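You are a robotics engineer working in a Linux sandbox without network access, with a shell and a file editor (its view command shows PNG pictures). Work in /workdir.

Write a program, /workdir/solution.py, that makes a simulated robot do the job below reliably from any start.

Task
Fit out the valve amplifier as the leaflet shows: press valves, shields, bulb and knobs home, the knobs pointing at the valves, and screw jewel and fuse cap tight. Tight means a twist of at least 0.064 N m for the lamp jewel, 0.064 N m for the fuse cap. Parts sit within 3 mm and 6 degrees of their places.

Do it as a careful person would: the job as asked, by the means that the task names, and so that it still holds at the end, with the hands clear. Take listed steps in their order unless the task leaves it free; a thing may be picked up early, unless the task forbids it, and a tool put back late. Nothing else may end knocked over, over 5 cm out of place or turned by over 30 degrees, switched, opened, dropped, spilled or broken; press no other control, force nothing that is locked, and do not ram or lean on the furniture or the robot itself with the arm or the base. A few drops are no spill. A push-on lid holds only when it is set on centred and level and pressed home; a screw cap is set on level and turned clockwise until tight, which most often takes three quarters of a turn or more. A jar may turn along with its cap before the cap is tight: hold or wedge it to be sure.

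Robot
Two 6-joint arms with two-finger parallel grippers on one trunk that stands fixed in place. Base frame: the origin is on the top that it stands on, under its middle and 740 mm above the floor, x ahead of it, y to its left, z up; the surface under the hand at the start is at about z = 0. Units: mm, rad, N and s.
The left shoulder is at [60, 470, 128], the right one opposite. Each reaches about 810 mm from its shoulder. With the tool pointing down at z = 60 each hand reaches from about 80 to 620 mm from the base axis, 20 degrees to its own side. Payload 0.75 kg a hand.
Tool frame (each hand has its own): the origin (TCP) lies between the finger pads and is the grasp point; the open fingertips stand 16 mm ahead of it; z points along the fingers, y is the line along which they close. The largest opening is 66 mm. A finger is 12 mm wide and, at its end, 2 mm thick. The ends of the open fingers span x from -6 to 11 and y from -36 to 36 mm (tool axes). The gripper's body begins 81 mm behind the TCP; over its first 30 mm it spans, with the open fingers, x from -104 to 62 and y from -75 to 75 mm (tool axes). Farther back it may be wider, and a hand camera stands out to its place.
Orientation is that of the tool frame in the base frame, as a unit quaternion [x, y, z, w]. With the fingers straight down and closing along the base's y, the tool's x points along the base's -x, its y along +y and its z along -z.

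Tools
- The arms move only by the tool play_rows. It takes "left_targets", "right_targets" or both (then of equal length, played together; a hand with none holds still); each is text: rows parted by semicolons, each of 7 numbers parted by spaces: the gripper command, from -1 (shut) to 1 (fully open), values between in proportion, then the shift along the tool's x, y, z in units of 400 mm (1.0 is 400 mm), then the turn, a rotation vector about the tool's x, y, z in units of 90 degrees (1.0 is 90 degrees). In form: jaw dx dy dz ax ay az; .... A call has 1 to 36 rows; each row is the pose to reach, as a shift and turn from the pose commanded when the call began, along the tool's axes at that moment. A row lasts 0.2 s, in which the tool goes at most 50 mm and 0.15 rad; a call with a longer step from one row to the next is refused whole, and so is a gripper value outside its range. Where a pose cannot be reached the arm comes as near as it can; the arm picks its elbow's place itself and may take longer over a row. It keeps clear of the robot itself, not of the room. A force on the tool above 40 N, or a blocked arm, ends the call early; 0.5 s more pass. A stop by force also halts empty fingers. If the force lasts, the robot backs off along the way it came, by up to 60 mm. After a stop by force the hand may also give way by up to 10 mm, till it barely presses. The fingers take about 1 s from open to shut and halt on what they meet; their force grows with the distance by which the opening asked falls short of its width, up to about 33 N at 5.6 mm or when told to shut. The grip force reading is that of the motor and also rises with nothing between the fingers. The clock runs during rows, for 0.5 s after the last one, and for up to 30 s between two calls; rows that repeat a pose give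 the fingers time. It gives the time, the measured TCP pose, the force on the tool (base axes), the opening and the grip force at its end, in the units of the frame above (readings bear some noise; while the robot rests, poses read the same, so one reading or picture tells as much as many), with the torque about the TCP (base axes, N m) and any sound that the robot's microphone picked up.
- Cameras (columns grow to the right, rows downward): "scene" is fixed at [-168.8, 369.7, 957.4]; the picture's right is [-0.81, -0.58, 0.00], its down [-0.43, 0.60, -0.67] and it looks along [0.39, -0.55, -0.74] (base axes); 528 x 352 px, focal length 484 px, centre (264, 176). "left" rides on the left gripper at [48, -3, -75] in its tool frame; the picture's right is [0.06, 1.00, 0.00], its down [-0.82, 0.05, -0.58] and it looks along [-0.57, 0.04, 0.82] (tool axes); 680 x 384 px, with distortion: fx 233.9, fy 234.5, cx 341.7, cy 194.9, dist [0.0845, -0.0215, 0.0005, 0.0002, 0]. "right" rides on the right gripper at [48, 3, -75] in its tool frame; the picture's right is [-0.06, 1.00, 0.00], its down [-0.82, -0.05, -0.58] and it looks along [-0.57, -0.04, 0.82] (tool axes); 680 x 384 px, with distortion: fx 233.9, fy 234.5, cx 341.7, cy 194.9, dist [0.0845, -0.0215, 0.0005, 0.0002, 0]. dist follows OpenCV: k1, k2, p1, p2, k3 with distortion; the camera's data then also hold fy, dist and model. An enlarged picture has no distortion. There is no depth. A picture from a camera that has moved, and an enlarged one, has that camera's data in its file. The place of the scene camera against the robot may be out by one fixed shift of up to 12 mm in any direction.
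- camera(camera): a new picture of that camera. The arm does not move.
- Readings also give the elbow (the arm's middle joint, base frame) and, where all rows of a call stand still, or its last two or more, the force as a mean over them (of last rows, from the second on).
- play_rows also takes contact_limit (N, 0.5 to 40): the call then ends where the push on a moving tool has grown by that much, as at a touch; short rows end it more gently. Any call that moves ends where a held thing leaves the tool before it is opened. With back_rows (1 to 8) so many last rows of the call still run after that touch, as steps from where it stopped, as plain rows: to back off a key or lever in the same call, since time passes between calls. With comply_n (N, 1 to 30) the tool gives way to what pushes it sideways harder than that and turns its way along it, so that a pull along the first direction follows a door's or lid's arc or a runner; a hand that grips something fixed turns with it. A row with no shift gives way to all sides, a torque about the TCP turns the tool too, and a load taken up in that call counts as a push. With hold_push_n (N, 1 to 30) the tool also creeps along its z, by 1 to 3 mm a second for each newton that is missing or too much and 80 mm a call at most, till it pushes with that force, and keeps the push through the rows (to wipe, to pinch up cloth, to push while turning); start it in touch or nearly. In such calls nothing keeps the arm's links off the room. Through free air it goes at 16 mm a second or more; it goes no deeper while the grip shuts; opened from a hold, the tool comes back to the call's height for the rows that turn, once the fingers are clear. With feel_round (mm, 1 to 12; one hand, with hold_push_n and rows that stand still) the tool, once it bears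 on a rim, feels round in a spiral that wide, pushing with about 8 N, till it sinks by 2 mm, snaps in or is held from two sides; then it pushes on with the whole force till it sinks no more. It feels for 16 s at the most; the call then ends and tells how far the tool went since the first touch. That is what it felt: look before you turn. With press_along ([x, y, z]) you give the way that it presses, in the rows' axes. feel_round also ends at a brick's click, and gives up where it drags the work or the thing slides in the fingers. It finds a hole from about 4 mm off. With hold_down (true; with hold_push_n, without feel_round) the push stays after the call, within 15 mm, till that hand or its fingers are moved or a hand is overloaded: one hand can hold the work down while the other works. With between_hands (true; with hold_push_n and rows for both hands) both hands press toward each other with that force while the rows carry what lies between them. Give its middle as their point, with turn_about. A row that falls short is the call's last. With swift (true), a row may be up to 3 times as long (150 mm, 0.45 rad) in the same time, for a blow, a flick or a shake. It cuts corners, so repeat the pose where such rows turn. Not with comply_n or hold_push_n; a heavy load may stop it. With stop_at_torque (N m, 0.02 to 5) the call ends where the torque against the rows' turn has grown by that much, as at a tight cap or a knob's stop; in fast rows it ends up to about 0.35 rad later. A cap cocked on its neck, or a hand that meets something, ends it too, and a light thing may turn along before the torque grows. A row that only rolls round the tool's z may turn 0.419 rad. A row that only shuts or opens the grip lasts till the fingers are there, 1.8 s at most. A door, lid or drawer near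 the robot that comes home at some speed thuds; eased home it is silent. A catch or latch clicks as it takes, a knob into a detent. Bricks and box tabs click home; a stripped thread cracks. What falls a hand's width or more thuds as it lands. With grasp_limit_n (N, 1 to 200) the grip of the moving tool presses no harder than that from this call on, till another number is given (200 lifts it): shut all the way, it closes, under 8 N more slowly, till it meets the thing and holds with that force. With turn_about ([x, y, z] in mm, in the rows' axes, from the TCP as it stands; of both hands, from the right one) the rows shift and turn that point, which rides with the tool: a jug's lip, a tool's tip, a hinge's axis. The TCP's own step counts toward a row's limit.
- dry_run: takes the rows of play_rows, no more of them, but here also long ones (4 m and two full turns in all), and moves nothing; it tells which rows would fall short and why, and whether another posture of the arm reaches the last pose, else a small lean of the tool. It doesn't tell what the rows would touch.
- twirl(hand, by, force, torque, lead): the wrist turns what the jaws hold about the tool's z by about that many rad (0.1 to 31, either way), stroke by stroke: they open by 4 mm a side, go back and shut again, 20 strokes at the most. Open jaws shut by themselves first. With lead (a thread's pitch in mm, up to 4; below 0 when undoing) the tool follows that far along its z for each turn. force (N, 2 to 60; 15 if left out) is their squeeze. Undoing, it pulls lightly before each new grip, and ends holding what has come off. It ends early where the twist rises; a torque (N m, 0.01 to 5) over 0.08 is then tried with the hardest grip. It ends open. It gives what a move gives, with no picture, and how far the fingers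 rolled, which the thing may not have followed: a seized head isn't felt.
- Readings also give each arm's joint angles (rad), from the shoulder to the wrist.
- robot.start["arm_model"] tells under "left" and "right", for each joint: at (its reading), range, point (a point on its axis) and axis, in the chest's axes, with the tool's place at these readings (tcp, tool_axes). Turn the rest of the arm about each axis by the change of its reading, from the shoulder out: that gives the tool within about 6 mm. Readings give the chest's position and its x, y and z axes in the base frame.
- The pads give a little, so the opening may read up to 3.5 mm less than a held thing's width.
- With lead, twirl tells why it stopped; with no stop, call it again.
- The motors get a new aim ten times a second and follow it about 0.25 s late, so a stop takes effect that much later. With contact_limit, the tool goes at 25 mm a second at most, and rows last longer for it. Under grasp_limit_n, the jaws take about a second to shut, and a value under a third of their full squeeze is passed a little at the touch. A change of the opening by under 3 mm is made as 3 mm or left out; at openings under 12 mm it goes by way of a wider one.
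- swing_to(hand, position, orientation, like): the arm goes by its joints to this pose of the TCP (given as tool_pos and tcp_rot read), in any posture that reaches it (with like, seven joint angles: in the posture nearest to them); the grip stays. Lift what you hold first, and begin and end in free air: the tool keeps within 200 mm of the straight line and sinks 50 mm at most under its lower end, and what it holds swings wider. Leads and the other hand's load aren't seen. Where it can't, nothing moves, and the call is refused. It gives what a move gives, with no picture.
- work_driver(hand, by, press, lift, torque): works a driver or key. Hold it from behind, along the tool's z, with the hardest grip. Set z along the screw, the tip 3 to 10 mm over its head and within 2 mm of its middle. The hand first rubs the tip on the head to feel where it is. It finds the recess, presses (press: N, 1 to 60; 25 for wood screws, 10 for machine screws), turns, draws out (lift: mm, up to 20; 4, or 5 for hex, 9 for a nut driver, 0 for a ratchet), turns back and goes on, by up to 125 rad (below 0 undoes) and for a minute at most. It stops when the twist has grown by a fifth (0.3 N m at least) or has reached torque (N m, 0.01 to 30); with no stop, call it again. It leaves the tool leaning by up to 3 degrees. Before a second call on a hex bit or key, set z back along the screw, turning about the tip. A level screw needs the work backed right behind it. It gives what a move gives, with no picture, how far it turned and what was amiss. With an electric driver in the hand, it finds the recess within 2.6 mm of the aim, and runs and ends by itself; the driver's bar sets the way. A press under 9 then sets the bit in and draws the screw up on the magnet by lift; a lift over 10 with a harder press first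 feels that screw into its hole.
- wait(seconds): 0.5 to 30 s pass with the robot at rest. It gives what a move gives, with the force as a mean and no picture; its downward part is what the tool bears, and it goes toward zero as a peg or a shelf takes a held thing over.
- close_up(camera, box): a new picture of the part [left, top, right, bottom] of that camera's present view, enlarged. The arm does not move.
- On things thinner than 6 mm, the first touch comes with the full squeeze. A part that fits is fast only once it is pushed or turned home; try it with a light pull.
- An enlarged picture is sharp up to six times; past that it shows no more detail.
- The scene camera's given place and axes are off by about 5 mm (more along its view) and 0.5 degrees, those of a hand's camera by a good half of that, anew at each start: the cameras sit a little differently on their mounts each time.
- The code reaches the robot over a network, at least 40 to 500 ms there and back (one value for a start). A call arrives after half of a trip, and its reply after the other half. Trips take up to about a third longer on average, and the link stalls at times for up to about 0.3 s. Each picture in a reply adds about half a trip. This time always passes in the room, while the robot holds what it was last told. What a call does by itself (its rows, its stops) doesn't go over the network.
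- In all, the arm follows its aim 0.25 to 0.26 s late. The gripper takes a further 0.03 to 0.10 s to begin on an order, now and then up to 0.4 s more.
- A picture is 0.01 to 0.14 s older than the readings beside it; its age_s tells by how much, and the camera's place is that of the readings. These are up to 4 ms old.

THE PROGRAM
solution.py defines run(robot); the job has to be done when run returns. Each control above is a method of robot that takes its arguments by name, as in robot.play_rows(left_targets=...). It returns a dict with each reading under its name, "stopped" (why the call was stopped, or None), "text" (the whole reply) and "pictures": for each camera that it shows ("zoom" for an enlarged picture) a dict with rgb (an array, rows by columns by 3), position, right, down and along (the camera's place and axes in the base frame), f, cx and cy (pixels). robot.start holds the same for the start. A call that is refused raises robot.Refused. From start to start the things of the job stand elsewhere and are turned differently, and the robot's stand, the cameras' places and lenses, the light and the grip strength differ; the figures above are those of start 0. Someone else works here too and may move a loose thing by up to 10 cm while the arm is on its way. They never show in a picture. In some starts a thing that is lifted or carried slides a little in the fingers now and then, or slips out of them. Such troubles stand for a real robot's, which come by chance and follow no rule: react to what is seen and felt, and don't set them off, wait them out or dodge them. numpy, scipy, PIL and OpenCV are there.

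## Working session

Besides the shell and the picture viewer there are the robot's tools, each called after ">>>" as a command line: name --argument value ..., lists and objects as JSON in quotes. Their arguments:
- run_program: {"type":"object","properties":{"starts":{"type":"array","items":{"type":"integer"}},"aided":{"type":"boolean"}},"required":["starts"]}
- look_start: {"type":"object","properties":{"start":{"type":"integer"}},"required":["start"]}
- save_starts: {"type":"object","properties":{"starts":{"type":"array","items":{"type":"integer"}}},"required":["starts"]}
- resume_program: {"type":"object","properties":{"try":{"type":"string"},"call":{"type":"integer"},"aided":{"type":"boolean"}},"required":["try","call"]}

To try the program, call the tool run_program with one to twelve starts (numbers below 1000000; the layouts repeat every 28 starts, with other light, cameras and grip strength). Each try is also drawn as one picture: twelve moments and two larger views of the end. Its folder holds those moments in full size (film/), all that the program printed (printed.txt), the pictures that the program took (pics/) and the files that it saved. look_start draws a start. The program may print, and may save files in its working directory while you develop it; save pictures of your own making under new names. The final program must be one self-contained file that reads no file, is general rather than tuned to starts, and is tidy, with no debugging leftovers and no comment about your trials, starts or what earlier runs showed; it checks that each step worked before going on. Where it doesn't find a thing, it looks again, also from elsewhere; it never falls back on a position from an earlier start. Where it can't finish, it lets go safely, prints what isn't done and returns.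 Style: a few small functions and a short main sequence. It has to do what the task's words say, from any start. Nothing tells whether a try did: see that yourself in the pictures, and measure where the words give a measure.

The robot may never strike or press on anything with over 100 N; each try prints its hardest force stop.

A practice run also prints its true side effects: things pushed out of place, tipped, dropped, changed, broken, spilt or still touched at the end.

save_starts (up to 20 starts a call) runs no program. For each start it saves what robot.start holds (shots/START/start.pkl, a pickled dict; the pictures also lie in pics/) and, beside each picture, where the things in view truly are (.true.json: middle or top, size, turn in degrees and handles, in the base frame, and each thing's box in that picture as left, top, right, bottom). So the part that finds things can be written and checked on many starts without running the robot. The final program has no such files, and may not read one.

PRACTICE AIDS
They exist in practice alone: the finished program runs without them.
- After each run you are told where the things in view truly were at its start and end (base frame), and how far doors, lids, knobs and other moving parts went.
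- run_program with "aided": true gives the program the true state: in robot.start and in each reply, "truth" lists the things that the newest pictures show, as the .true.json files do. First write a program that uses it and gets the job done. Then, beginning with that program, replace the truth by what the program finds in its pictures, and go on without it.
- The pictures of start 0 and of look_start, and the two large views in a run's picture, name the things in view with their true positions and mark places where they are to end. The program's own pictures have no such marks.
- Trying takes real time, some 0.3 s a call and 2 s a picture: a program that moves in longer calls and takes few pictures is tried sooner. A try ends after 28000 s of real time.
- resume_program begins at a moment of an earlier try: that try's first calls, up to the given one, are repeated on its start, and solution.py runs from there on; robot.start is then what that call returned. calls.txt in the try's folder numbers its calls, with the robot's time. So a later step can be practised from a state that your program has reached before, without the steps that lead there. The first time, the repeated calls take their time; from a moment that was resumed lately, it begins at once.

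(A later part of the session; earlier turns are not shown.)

>>> run_program --starts '[6005,7024,7053,7082,7111,7135,7163,7187,7211,7241,7272,7299]'

```text
start 6005: the program ran to its end; ended at 1383 s after 789 calls; force stops 0; side effects: none; picture: runs/065_start6005/film.png
truly, at the start (base frame, mm): glass fuse middle [329.0, -455.0, 24.0], turned -88.0 degrees; small valve middle [261.0, 19.0, 43.0], turned -100.0 degrees; valve shield middle [221.0, -513.0, 40.0], turned -88.0 degrees; small valve middle [345.0, 4.0, 43.0], turned -100.0 degrees; valve shield middle [301.0, -510.0, 40.0], turned -88.0 degrees; small valve middle [429.0, -11.0, 43.0], turned -100.0 degrees; valve shield middle [381.0, -507.0, 40.0], turned -88.0 degrees; power valve middle [271.0, 72.0, 49.0], turned -100.0 degrees; power valve middle [355.0, 57.0, 49.0], turned -100.0 degrees; rectifier valve middle [438.0, 42.0, 57.0], turned -100.0 degrees; pilot bulb middle [209.0, -459.0, 21.0], turned -88.0 degrees; lamp jewel middle [269.0, -457.0, 20.0], turned -88.0 degrees; fuse cap middle [389.0, -453.0, 17.0], turned -88.0 degrees; pointer knob middle [279.0, -206.0, 8.0], turned -33.0 degrees; pointer knob middle [239.0, -134.0, 8.0], turned -143.0 degrees; pointer knob middle [220.0, -208.0, 8.0], turned -52.0 degrees
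truly, at the end (base frame, mm): valve shield middle [378.0, -176.0, 83.0], turned -16.0 degrees; small valve middle [378.0, -130.0, 82.0], turned -111.0 degrees; valve shield middle [378.0, -84.0, 83.0], turned -29.0 degrees; small valve middle [378.0, -176.0, 82.0], turned -131.0 degrees; valve shield middle [378.0, -130.0, 83.0], turned -31.0 degrees; power valve middle [378.0, -228.0, 94.0], turned -131.0 degrees; power valve middle [377.0, -281.0, 95.0], turned -118.0 degrees; rectifier valve middle [378.0, -335.0, 102.0], turned -120.0 degrees; lamp jewel middle [322.0, -301.0, 73.0], turned -149.0 degrees; fuse cap middle [322.0, -343.0, 77.0], turned -69.0 degrees; pointer knob middle [325.0, -258.0, 61.0], turned -89.0 degrees; pointer knob middle [325.0, -214.0, 61.0], turned -90.0 degrees; pointer knob middle [325.0, -82.0, 61.0], turned -90.0 degrees; pointer knob middle [325.0, -126.0, 61.0], turned -90.0 degrees; pointer knob middle [325.0, -170.0, 61.0], turned -90.0 degrees; brace rest middle [198.0, 447.0, 4.0], turned -90.0 degrees
jewel: it is not where it was seen

start 7024: the program ran to its end; ended at 1166 s after 778 calls; force stops 0; side effects: none; picture: runs/065_start7024/film.png
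truly, at the start (base frame, mm): glass fuse middle [334.0, -425.0, 24.0], turned -93.0 degrees; small valve middle [148.0, 11.0, 43.0], turned -98.0 degrees; valve shield middle [221.0, -473.0, 40.0], turned -93.0 degrees; small valve middle [232.0, -1.0, 43.0], turned -98.0 degrees; valve shield middle [301.0, -477.0, 40.0], turned -93.0 degrees; small valve middle [316.0, -14.0, 43.0], turned -98.0 degrees; valve shield middle [381.0, -482.0, 40.0], turned -93.0 degrees; power valve middle [156.0, 65.0, 49.0], turned -98.0 degrees; power valve middle [240.0, 52.0, 49.0], turned -98.0 degrees; rectifier valve middle [324.0, 40.0, 57.0], turned -98.0 degrees; lamp jewel middle [274.0, -422.0, 20.0], turned -93.0 degrees; fuse cap middle [394.0, -429.0, 17.0], turned -93.0 degrees; pointer knob middle [223.0, -101.0, 8.0], turned -60.0 degrees; pointer knob middle [175.0, -196.0, 8.0], turned -130.0 degrees; pointer knob middle [227.0, -178.0, 8.0], turned -67.0 degrees; pointer knob middle [229.0, -269.0, 8.0], turned -56.0 degrees
truly, at the end (base frame, mm): valve shield middle [378.0, -84.0, 83.0], turned -40.0 degrees; valve shield middle [378.0, -130.0, 83.0], turned -40.0 degrees; valve shield middle [378.0, -176.0, 83.0], turned -40.0 degrees; power valve middle [378.0, -228.0, 94.0], turned -138.0 degrees; power valve middle [378.0, -280.0, 94.0], turned -108.0 degrees; rectifier valve middle [378.0, -335.0, 102.0], turned -118.0 degrees; lamp jewel middle [322.0, -301.0, 73.0], turned -72.0 degrees; fuse cap middle [322.0, -343.0, 77.0], turned -84.0 degrees; pointer knob middle [325.0, -126.0, 61.0], turned -90.0 degrees; pointer knob middle [325.0, -258.0, 61.0], turned -90.0 degrees; pointer knob middle [325.0, -170.0, 61.0], turned -90.0 degrees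; pointer knob middle [325.0, -82.0, 61.0], turned -90.0 degrees; pointer knob middle [325.0, -214.0, 61.0], turned -90.0 degrees; ukulele leaflet middle [617.0, 440.0, 133.0], turned -90.0 degrees; valve block middle [237.0, 28.0, 10.0], turned -99.0 degrees; spares board middle [305.0, -451.0, 10.0], turned -94.0 degrees

start 7053: the program ran to its end; ended at 1147 s after 767 calls; force stops 0; side effects: none; picture: runs/065_start7053/film.png
truly, at the start (base frame, mm): glass fuse middle [334.0, -446.0, 24.0], turned -94.0 degrees; small valve middle [203.0, -25.0, 43.0], turned -85.0 degrees; valve shield middle [220.0, -492.0, 40.0], turned -94.0 degrees; small valve middle [288.0, -18.0, 43.0], turned -85.0 degrees; valve shield middle [300.0, -498.0, 40.0], turned -94.0 degrees; small valve middle [373.0, -12.0, 43.0], turned -85.0 degrees; valve shield middle [380.0, -503.0, 40.0], turned -94.0 degrees; power valve middle [199.0, 29.0, 49.0], turned -85.0 degrees; power valve middle [284.0, 35.0, 49.0], turned -85.0 degrees; rectifier valve middle [368.0, 42.0, 57.0], turned -85.0 degrees; lamp jewel middle [274.0, -442.0, 20.0], turned -94.0 degrees; fuse cap middle [393.0, -450.0, 17.0], turned -94.0 degrees; pointer knob middle [148.0, -187.0, 8.0], turned -73.0 degrees; pointer knob middle [216.0, -111.0, 8.0], turned -101.0 degrees; pointer knob middle [278.0, -223.0, 8.0], turned -94.0 degrees; pointer knob middle [253.0, -170.0, 8.0], turned 2.0 degrees
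truly, at the end (base frame, mm): valve shield middle [378.0, -84.0, 83.0], turned -38.0 degrees; small valve middle [378.0, -130.0, 82.0], turned -116.0 degrees; valve shield middle [378.0, -130.0, 83.0], turned -43.0 degrees; valve shield middle [378.0, -176.0, 83.0], turned -42.0 degrees; power valve middle [378.0, -229.0, 94.0], turned -115.0 degrees; power valve middle [378.0, -280.0, 94.0], turned -105.0 degrees; rectifier valve middle [378.0, -334.0, 102.0], turned -116.0 degrees; lamp jewel middle [322.0, -301.0, 73.0], turned -74.0 degrees; fuse cap middle [322.0, -343.0, 77.0], turned -63.0 degrees; pointer knob middle [325.0, -126.0, 61.0], turned -90.0 degrees; pointer knob middle [325.0, -170.0, 61.0], turned -90.0 degrees; pointer knob middle [325.0, -258.0, 61.0], turned -90.0 degrees; pointer knob middle [325.0, -82.0, 61.0], turned -90.0 degrees; pointer knob middle [325.0, -214.0, 61.0], turned -90.0 degrees; ukulele leaflet middle [617.0, 440.0, 133.0], turned -90.0 degrees; valve block middle [286.0, 9.0, 10.0], turned -85.0 degrees

start 7082: the program ran to its end; ended at 1285 s after 809 calls; force stops 0; side effects: none; picture: runs/065_start7082/film.png
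truly, at the start (base frame, mm): glass fuse middle [383.0, -414.0, 24.0], turned -82.0 degrees; small valve middle [196.0, -15.0, 43.0], turned -82.0 degrees; valve shield middle [282.0, -482.0, 40.0], turned -82.0 degrees; small valve middle [281.0, -3.0, 43.0], turned -82.0 degrees; valve shield middle [361.0, -471.0, 40.0], turned -82.0 degrees; small valve middle [365.0, 9.0, 43.0], turned -82.0 degrees; valve shield middle [440.0, -460.0, 40.0], turned -82.0 degrees; power valve middle [189.0, 38.0, 49.0], turned -82.0 degrees; power valve middle [273.0, 50.0, 49.0], turned -82.0 degrees; rectifier valve middle [357.0, 63.0, 57.0], turned -82.0 degrees; pilot bulb middle [264.0, -430.0, 21.0], turned -82.0 degrees; lamp jewel middle [324.0, -422.0, 20.0], turned -82.0 degrees; fuse cap middle [443.0, -406.0, 17.0], turned -82.0 degrees; pointer knob middle [152.0, -171.0, 8.0], turned -39.0 degrees; pointer knob middle [202.0, -105.0, 8.0], turned -103.0 degrees; pointer knob middle [272.0, -145.0, 8.0], turned -83.0 degrees
truly, at the end (base frame, mm): valve shield middle [378.0, -176.0, 83.0], turned -40.0 degrees; valve shield middle [378.0, -84.0, 83.0], turned -38.0 degrees; valve shield middle [378.0, -130.0, 83.0], turned -37.0 degrees; power valve middle [378.0, -228.0, 94.0], turned -122.0 degrees; power valve middle [378.0, -280.0, 94.0], turned -102.0 degrees; rectifier valve middle [378.0, -334.0, 102.0], turned -112.0 degrees; lamp jewel middle [322.0, -301.0, 73.0], turned -61.0 degrees; fuse cap middle [322.0, -343.0, 77.0], turned -113.0 degrees; pointer knob middle [325.0, -126.0, 61.0], turned -90.0 degrees; pointer knob middle [325.0, -214.0, 61.0], turned -90.0 degrees; pointer knob middle [325.0, -258.0, 61.0], turned -90.0 degrees;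 pointer knob middle [325.0, -82.0, 61.0], turned -90.0 degrees; pointer knob middle [325.0, -170.0, 61.0], turned -90.0 degrees; valve block middle [278.0, 25.0, 10.0], turned -81.0 degrees; brace rest middle [198.0, 448.0, 4.0], turned -90.0 degrees; spares board middle [357.0, -444.0, 10.0], turned -82.0 degrees

start 7111: the program ran to its end; ended at 1329 s after 822 calls; force stops 0; side effects: none; picture: runs/065_start7111/film.png
truly, at the start (base frame, mm): glass fuse middle [373.0, -486.0, 24.0], turned -117.0 degrees; small valve middle [163.0, 12.0, 43.0], turned -90.0 degrees; valve shield middle [250.0, -483.0, 40.0], turned -117.0 degrees; small valve middle [248.0, 12.0, 43.0], turned -90.0 degrees; valve shield middle [322.0, -520.0, 40.0], turned -117.0 degrees; small valve middle [333.0, 12.0, 43.0], turned -90.0 degrees; valve shield middle [393.0, -556.0, 40.0], turned -117.0 degrees; power valve middle [163.0, 66.0, 49.0], turned -90.0 degrees; power valve middle [248.0, 66.0, 49.0], turned -90.0 degrees; rectifier valve middle [333.0, 66.0, 57.0], turned -90.0 degrees; pilot bulb middle [266.0, -431.0, 21.0], turned -117.0 degrees; lamp jewel middle [320.0, -458.0, 20.0], turned -117.0 degrees; fuse cap middle [426.0, -513.0, 17.0], turned -117.0 degrees; pointer knob middle [171.0, -188.0, 8.0], turned -75.0 degrees; pointer knob middle [241.0, -62.0, 8.0], turned -128.0 degrees; pointer knob middle [275.0, -150.0, 8.0], turned -108.0 degrees
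truly, at the end (base frame, mm): valve shield middle [378.0, -130.0, 83.0], turned -74.0 degrees; valve shield middle [378.0, -84.0, 83.0], turned -57.0 degrees; small valve middle [378.0, -176.0, 82.0], turned -120.0 degrees; valve shield middle [378.0, -176.0, 83.0], turned -57.0 degrees; power valve middle [378.0, -228.0, 94.0], turned -130.0 degrees; power valve middle [378.0, -280.0, 94.0], turned -110.0 degrees; rectifier valve middle [378.0, -334.0, 102.0], turned -120.0 degrees; lamp jewel middle [322.0, -301.0, 73.0], turned -87.0 degrees; fuse cap middle [322.0, -343.0, 77.0], turned -77.0 degrees; pointer knob middle [325.0, -126.0, 61.0], turned -90.0 degrees; pointer knob middle [325.0, -214.0, 61.0], turned -90.0 degrees; pointer knob middle [325.0, -258.0, 61.0], turned -89.0 degrees; pointer knob middle [325.0, -82.0, 61.0], turned -90.0 degrees; pointer knob middle [325.0, -170.0, 61.0], turned -90.0 degrees; valve block middle [249.0, 40.0, 10.0], turned -90.0 degrees; spares board middle [335.0, -496.0, 10.0], turned -117.0 degrees
knob: it is not where it was seen

start 7135: the program ran to its end; ended at 1195 s after 824 calls; force stops 0; side effects: none; picture: runs/065_start7135/film.png
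truly, at the start (base frame, mm): glass fuse middle [321.0, -421.0, 24.0], turned -71.0 degrees; small valve middle [218.0, 12.0, 43.0], turned -102.0 degrees; valve shield middle [234.0, -508.0, 40.0], turned -71.0 degrees; small valve middle [301.0, -6.0, 43.0], turned -102.0 degrees; valve shield middle [310.0, -482.0, 40.0], turned -71.0 degrees; small valve middle [384.0, -25.0, 43.0], turned -102.0 degrees; valve shield middle [386.0, -456.0, 40.0], turned -71.0 degrees; power valve middle [229.0, 64.0, 49.0], turned -102.0 degrees; power valve middle [312.0, 46.0, 49.0], turned -102.0 degrees; rectifier valve middle [395.0, 28.0, 57.0], turned -102.0 degrees; lamp jewel middle [264.0, -441.0, 20.0], turned -71.0 degrees; fuse cap middle [378.0, -402.0, 17.0], turned -71.0 degrees; pointer knob middle [220.0, -86.0, 8.0], turned -71.0 degrees; pointer knob middle [181.0, -135.0, 8.0], turned -109.0 degrees; pointer knob middle [180.0, -200.0, 8.0], turned -71.0 degrees; pointer knob middle [286.0, -188.0, 8.0], turned -23.0 degrees
truly, at the end (base frame, mm): valve shield middle [378.0, -84.0, 83.0], turned -5.0 degrees; valve shield middle [378.0, -130.0, 83.0], turned -20.0 degrees; valve shield middle [378.0, -176.0, 83.0], turned -21.0 degrees; power valve middle [378.0, -229.0, 94.0], turned -132.0 degrees; power valve middle [378.0, -280.0, 94.0], turned -112.0 degrees; rectifier valve middle [378.0, -334.0, 102.0], turned -133.0 degrees; lamp jewel middle [322.0, -301.0, 73.0], turned -53.0 degrees; fuse cap middle [322.0, -343.0, 77.0], turned -61.0 degrees; pointer knob middle [325.0, -126.0, 61.0], turned -90.0 degrees; pointer knob middle [325.0, -214.0, 61.0], turned -90.0 degrees; pointer knob middle [325.0, -82.0, 61.0], turned -90.0 degrees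; pointer knob middle [325.0, -258.0, 61.0], turned -90.0 degrees; pointer knob middle [325.0, -170.0, 61.0], turned -90.0 degrees; ukulele leaflet middle [617.0, 440.0, 133.0], turned -90.0 degrees; valve block middle [308.0, 21.0, 10.0], turned -102.0 degrees; spares board middle [301.0, -457.0, 10.0], turned -71.0 degrees
knob: it is not square in the fingers

start 7163: the program ran to its end; ended at 1484 s after 801 calls; force stops 0; side effects: none; picture: runs/065_start7163/film.png
truly, at the start (base frame, mm): glass fuse middle [321.0, -421.0, 24.0], turned -71.0 degrees; small valve middle [218.0, 12.0, 43.0], turned -102.0 degrees; valve shield middle [235.0, -508.0, 40.0], turned -71.0 degrees; small valve middle [301.0, -6.0, 43.0], turned -102.0 degrees; valve shield middle [310.0, -482.0, 40.0], turned -71.0 degrees; small valve middle [384.0, -24.0, 43.0], turned -102.0 degrees; valve shield middle [386.0, -456.0, 40.0], turned -71.0 degrees; power valve middle [229.0, 65.0, 49.0], turned -102.0 degrees; power valve middle [312.0, 46.0, 49.0], turned -102.0 degrees; rectifier valve middle [395.0, 28.0, 57.0], turned -102.0 degrees; lamp jewel middle [264.0, -441.0, 20.0], turned -71.0 degrees; fuse cap middle [378.0, -402.0, 17.0], turned -71.0 degrees; pointer knob middle [220.0, -86.0, 8.0], turned -71.0 degrees; pointer knob middle [181.0, -134.0, 8.0], turned -109.0 degrees; pointer knob middle [180.0, -200.0, 8.0], turned -71.0 degrees; pointer knob middle [287.0, -187.0, 8.0], turned -23.0 degrees
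truly, at the end (base frame, mm): valve shield middle [378.0, -84.0, 83.0], turned -6.0 degrees; valve shield middle [378.0, -130.0, 83.0], turned -21.0 degrees; small valve middle [378.0, -176.0, 82.0], turned -122.0 degrees; valve shield middle [378.0, -176.0, 83.0], turned -20.0 degrees; power valve middle [379.0, -228.0, 94.0], turned -132.0 degrees; power valve middle [378.0, -281.0, 95.0], turned -112.0 degrees; rectifier valve middle [379.0, -334.0, 102.0], turned -132.0 degrees; lamp jewel middle [322.0, -301.0, 73.0], turned -53.0 degrees; fuse cap middle [322.0, -343.0, 77.0], turned -60.0 degrees; pointer knob middle [325.0, -126.0, 61.0], turned -90.0 degrees; pointer knob middle [325.0, -214.0, 61.0], turned -90.0 degrees; pointer knob middle [325.0, -82.0, 61.0], turned -90.0 degrees; pointer knob middle [325.0, -258.0, 61.0], turned -90.0 degrees; pointer knob middle [325.0, -170.0, 61.0], turned -90.0 degrees; valve block middle [307.0, 22.0, 10.0], turned -103.0 degrees; spares board middle [303.0, -456.0, 10.0], turned -71.0 degrees
knob: it is not square in the fingers

start 7187: the program ran to its end; ended at 1251 s after 868 calls; force stops 0; side effects: none; picture: runs/065_start7187/film.png
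truly, at the start (base frame, mm): glass fuse middle [335.0, -434.0, 24.0], turned -106.0 degrees; small valve middle [243.0, 9.0, 43.0], turned -87.0 degrees; valve shield middle [214.0, -456.0, 40.0], turned -106.0 degrees; small valve middle [328.0, 13.0, 43.0], turned -87.0 degrees; valve shield middle [292.0, -478.0, 40.0], turned -106.0 degrees; small valve middle [413.0, 18.0, 43.0], turned -87.0 degrees; valve shield middle [369.0, -499.0, 40.0], turned -106.0 degrees; power valve middle [240.0, 63.0, 49.0], turned -87.0 degrees; power valve middle [325.0, 67.0, 49.0], turned -87.0 degrees; rectifier valve middle [410.0, 71.0, 57.0], turned -87.0 degrees; lamp jewel middle [277.0, -418.0, 20.0], turned -106.0 degrees; fuse cap middle [393.0, -450.0, 17.0], turned -106.0 degrees; pointer knob middle [280.0, -172.0, 8.0], turned -97.0 degrees; pointer knob middle [193.0, -162.0, 8.0], turned -142.0 degrees; pointer knob middle [276.0, -276.0, 8.0], turned -70.0 degrees; pointer knob middle [180.0, -216.0, 8.0], turned -73.0 degrees
truly, at the end (base frame, mm): valve shield middle [378.0, -130.0, 83.0], turned -76.0 degrees; small valve middle [378.0, -129.0, 82.0], turned -108.0 degrees; valve shield middle [378.0, -84.0, 83.0], turned -55.0 degrees; valve shield middle [378.0, -176.0, 83.0], turned -43.0 degrees; power valve middle [378.0, -228.0, 95.0], turned -117.0 degrees; power valve middle [378.0, -280.0, 94.0], turned -108.0 degrees; rectifier valve middle [378.0, -334.0, 102.0], turned -118.0 degrees; lamp jewel middle [322.0, -301.0, 73.0], turned -88.0 degrees; fuse cap middle [322.0, -343.0, 77.0], turned -75.0 degrees; pointer knob middle [325.0, -258.0, 61.0], turned -90.0 degrees; pointer knob middle [325.0, -170.0, 61.0], turned -90.0 degrees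; pointer knob middle [325.0, -214.0, 61.0], turned -90.0 degrees; pointer knob middle [325.0, -82.0, 61.0], turned -90.0 degrees; pointer knob middle [325.0, -126.0, 61.0], turned -90.0 degrees; ukulele leaflet middle [617.0, 440.0, 133.0], turned -90.0 degrees; spares board middle [305.0, -455.0, 10.0], turned -106.0 degrees
fuse cap: it is not where it was seen

start 7211: the program ran to its end; ended at 1188 s after 771 calls; force stops 0; side effects: none; picture: runs/065_start7211/film.png
truly, at the start (base frame, mm): glass fuse middle [372.0, -424.0, 24.0], turned -95.0 degrees; small valve middle [277.0, -27.0, 43.0], turned -77.0 degrees; valve shield middle [258.0, -468.0, 40.0], turned -95.0 degrees; small valve middle [360.0, -8.0, 43.0], turned -77.0 degrees; valve shield middle [337.0, -475.0, 40.0], turned -95.0 degrees; small valve middle [443.0, 10.0, 43.0], turned -77.0 degrees; valve shield middle [417.0, -482.0, 40.0], turned -95.0 degrees; power valve middle [265.0, 26.0, 49.0], turned -77.0 degrees; power valve middle [348.0, 45.0, 49.0], turned -77.0 degrees; rectifier valve middle [431.0, 63.0, 57.0], turned -77.0 degrees; pilot bulb middle [252.0, -413.0, 21.0], turned -95.0 degrees; lamp jewel middle [312.0, -418.0, 20.0], turned -95.0 degrees; fuse cap middle [432.0, -429.0, 17.0], turned -95.0 degrees; pointer knob middle [176.0, -75.0, 8.0], turned -39.0 degrees; pointer knob middle [266.0, -149.0, 8.0], turned -138.0 degrees; pointer knob middle [194.0, -195.0, 8.0], turned -55.0 degrees
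truly, at the end (base frame, mm): valve shield middle [378.0, -84.0, 83.0], turned -41.0 degrees; small valve middle [378.0, -130.0, 82.0], turned -118.0 degrees; valve shield middle [378.0, -130.0, 83.0], turned -42.0 degrees; small valve middle [378.0, -176.0, 82.0], turned -98.0 degrees; valve shield middle [378.0, -176.0, 83.0], turned -42.0 degrees; power valve middle [378.0, -228.0, 94.0], turned -108.0 degrees; power valve middle [378.0, -280.0, 94.0], turned -88.0 degrees; rectifier valve middle [378.0, -334.0, 102.0], turned -108.0 degrees; lamp jewel middle [322.0, -301.0, 73.0], turned -74.0 degrees; fuse cap middle [322.0, -343.0, 77.0], turned -89.0 degrees; pointer knob middle [325.0, -126.0, 61.0], turned -90.0 degrees; pointer knob middle [325.0, -258.0, 61.0], turned -90.0 degrees; pointer knob middle [325.0, -170.0, 61.0], turned -90.0 degrees; pointer knob middle [325.0, -82.0, 61.0], turned -90.0 degrees; pointer knob middle [325.0, -214.0, 61.0], turned -90.0 degrees; valve block middle [354.0, 20.0, 10.0], turned -78.0 degrees

start 7241: the program ran to its end; ended at 1271 s after 768 calls; force stops 0; side effects: none; picture: runs/065_start7241/film.png
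truly, at the start (base frame, mm): glass fuse middle [377.0, -426.0, 24.0], turned -82.0 degrees; small valve middle [292.0, 14.0, 43.0], turned -90.0 degrees; valve shield middle [275.0, -495.0, 40.0], turned -82.0 degrees; small valve middle [377.0, 15.0, 43.0], turned -90.0 degrees; valve shield middle [354.0, -484.0, 40.0], turned -82.0 degrees; small valve middle [461.0, 16.0, 43.0], turned -90.0 degrees; valve shield middle [434.0, -472.0, 40.0], turned -82.0 degrees; power valve middle [291.0, 68.0, 49.0], turned -90.0 degrees; power valve middle [376.0, 69.0, 49.0], turned -90.0 degrees; rectifier valve middle [461.0, 70.0, 57.0], turned -90.0 degrees; pilot bulb middle [258.0, -443.0, 21.0], turned -82.0 degrees; lamp jewel middle [317.0, -434.0, 20.0], turned -82.0 degrees; fuse cap middle [436.0, -418.0, 17.0], turned -82.0 degrees; pointer knob middle [216.0, -48.0, 8.0], turned -75.0 degrees; pointer knob middle [239.0, -128.0, 8.0], turned -103.0 degrees; pointer knob middle [248.0, -208.0, 8.0], turned -83.0 degrees
truly, at the end (base frame, mm): valve shield middle [378.0, -176.0, 83.0], turned -22.0 degrees; valve shield middle [378.0, -130.0, 83.0], turned -38.0 degrees; small valve middle [378.0, -176.0, 82.0], turned -99.0 degrees; valve shield middle [378.0, -84.0, 83.0], turned -38.0 degrees; power valve middle [378.0, -228.0, 94.0], turned -120.0 degrees; power valve middle [379.0, -280.0, 94.0], turned -110.0 degrees; rectifier valve middle [379.0, -334.0, 102.0], turned -119.0 degrees; lamp jewel middle [322.0, -301.0, 73.0], turned -62.0 degrees; fuse cap middle [322.0, -343.0, 77.0], turned -42.0 degrees; pointer knob middle [325.0, -126.0, 61.0], turned -90.0 degrees; pointer knob middle [325.0, -170.0, 61.0], turned -90.0 degrees; pointer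 knob middle [325.0, -214.0, 61.0], turned -90.0 degrees; pointer knob middle [325.0, -82.0, 61.0], turned -90.0 degrees; pointer knob middle [325.0, -258.0, 61.0], turned -90.0 degrees; ukulele leaflet middle [617.0, 440.0, 133.0], turned -90.0 degrees; spares board middle [354.0, -457.0, 10.0], turned -82.0 degrees

start 7272: the program ran to its end; ended at 1200 s after 768 calls; force stops 0; side effects: none; picture: runs/065_start7272/film.png
truly, at the start (base frame, mm): glass fuse middle [367.0, -399.0, 24.0], turned -87.0 degrees; small valve middle [272.0, -1.0, 43.0], turned -94.0 degrees; valve shield middle [261.0, -460.0, 40.0], turned -87.0 degrees; small valve middle [357.0, -6.0, 43.0], turned -94.0 degrees; valve shield middle [341.0, -455.0, 40.0], turned -87.0 degrees; small valve middle [442.0, -11.0, 43.0], turned -94.0 degrees; valve shield middle [421.0, -450.0, 40.0], turned -87.0 degrees; power valve middle [276.0, 53.0, 49.0], turned -94.0 degrees; power valve middle [360.0, 48.0, 49.0], turned -94.0 degrees; rectifier valve middle [445.0, 43.0, 57.0], turned -94.0 degrees; lamp jewel middle [307.0, -403.0, 20.0], turned -87.0 degrees; fuse cap middle [427.0, -396.0, 17.0], turned -87.0 degrees; pointer knob middle [164.0, -200.0, 8.0], turned -53.0 degrees; pointer knob middle [276.0, -165.0, 8.0], turned -111.0 degrees; pointer knob middle [258.0, -208.0, 8.0], turned -87.0 degrees; pointer knob middle [225.0, -130.0, 8.0], turned -37.0 degrees
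truly, at the end (base frame, mm): valve shield middle [378.0, -84.0, 83.0], turned -38.0 degrees; valve shield middle [378.0, -130.0, 83.0], turned -38.0 degrees; valve shield middle [378.0, -176.0, 83.0], turned -38.0 degrees; power valve middle [378.0, -228.0, 94.0], turned -124.0 degrees; power valve middle [377.0, -280.0, 95.0], turned -113.0 degrees; rectifier valve middle [378.0, -334.0, 102.0], turned -113.0 degrees; lamp jewel middle [322.0, -301.0, 73.0], turned -77.0 degrees; fuse cap middle [322.0, -343.0, 77.0], turned -118.0 degrees; pointer knob middle [325.0, -126.0, 61.0], turned -90.0 degrees; pointer knob middle [325.0, -258.0, 61.0], turned -90.0 degrees; pointer knob middle [325.0, -214.0, 61.0], turned -90.0 degrees; pointer knob middle [325.0, -82.0, 61.0], turned -90.0 degrees; pointer knob middle [325.0, -170.0, 61.0], turned -89.0 degrees; ukulele leaflet middle [617.0, 440.0, 133.0], turned -90.0 degrees; brace rest middle [198.0, 448.0, 4.0], turned -90.0 degrees; spares board middle [340.0, -428.0, 10.0], turned -87.0 degrees

start 7299: the program ran to its end; ended at 1280 s after 818 calls; force stops 0; side effects: none; picture: runs/065_start7299/film.png
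truly, at the start (base frame, mm): glass fuse middle [335.0, -434.0, 24.0], turned -106.0 degrees; small valve middle [243.0, 9.0, 43.0], turned -87.0 degrees; valve shield middle [214.0, -456.0, 40.0], turned -106.0 degrees; small valve middle [328.0, 13.0, 43.0], turned -87.0 degrees; valve shield middle [292.0, -478.0, 40.0], turned -106.0 degrees; small valve middle [413.0, 18.0, 43.0], turned -87.0 degrees; valve shield middle [369.0, -499.0, 40.0], turned -106.0 degrees; power valve middle [240.0, 63.0, 49.0], turned -87.0 degrees; power valve middle [325.0, 67.0, 49.0], turned -87.0 degrees; rectifier valve middle [410.0, 71.0, 57.0], turned -87.0 degrees; lamp jewel middle [277.0, -418.0, 20.0], turned -106.0 degrees; fuse cap middle [393.0, -450.0, 17.0], turned -106.0 degrees; pointer knob middle [280.0, -172.0, 8.0], turned -97.0 degrees; pointer knob middle [193.0, -162.0, 8.0], turned -142.0 degrees; pointer knob middle [276.0, -276.0, 8.0], turned -70.0 degrees; pointer knob middle [180.0, -216.0, 8.0], turned -73.0 degrees
truly, at the end (base frame, mm): small valve middle [378.0, -83.0, 82.0], turned -117.0 degrees; valve shield middle [378.0, -176.0, 83.0], turned -74.0 degrees; valve shield middle [378.0, -84.0, 83.0], turned -53.0 degrees; valve shield middle [378.0, -130.0, 83.0], turned -40.0 degrees; power valve middle [378.0, -228.0, 94.0], turned -116.0 degrees; power valve middle [378.0, -280.0, 94.0], turned -108.0 degrees; rectifier valve middle [378.0, -333.0, 102.0], turned -118.0 degrees; lamp jewel middle [322.0, -301.0, 73.0], turned -86.0 degrees; fuse cap middle [322.0, -343.0, 77.0], turned -76.0 degrees; pointer knob middle [325.0, -258.0, 61.0], turned -90.0 degrees; pointer knob middle [325.0, -170.0, 61.0], turned -90.0 degrees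; pointer knob middle [325.0, -214.0, 61.0], turned -90.0 degrees; pointer knob middle [325.0, -82.0, 61.0], turned -90.0 degrees; pointer knob middle [325.0, -126.0, 61.0], turned -90.0 degrees; ukulele leaflet middle [617.0, 440.0, 133.0], turned -90.0 degrees; spares board middle [301.0, -451.0, 10.0], turned -106.0 degrees
knob: it is not where it was seen
```

```bash
cd /workdir && cmp solution.py dev/sol.py && echo same && wc -l solution.py && ls -d */ && ls runs 2>/dev/null | tail -20; find . -maxdepth 2 -name '065*' | head -30
```

```text
same
1184 solution.py
dev/
old/
pics/
runs/
shots/
src/
start0/
view/
063_start6076
063_start6095
063_start6105
063_start6132
063_start6133
064_start6034
064_start6069
064_start6133
065_start6005
065_start7024
065_start7053
065_start7082
065_start7111
065_start7135
065_start7163
065_start7187
065_start7211
065_start7241
065_start7272
065_start7299
./runs/065_start6005
./runs/065_start7241
./runs/065_start7163
./runs/065_start7024
./runs/065_start7111
./runs/065_start7187
./runs/065_start7272
./runs/065_start7053
./runs/065_start7135
./runs/065_start7299
./runs/065_start7082
./runs/065_start7211
```

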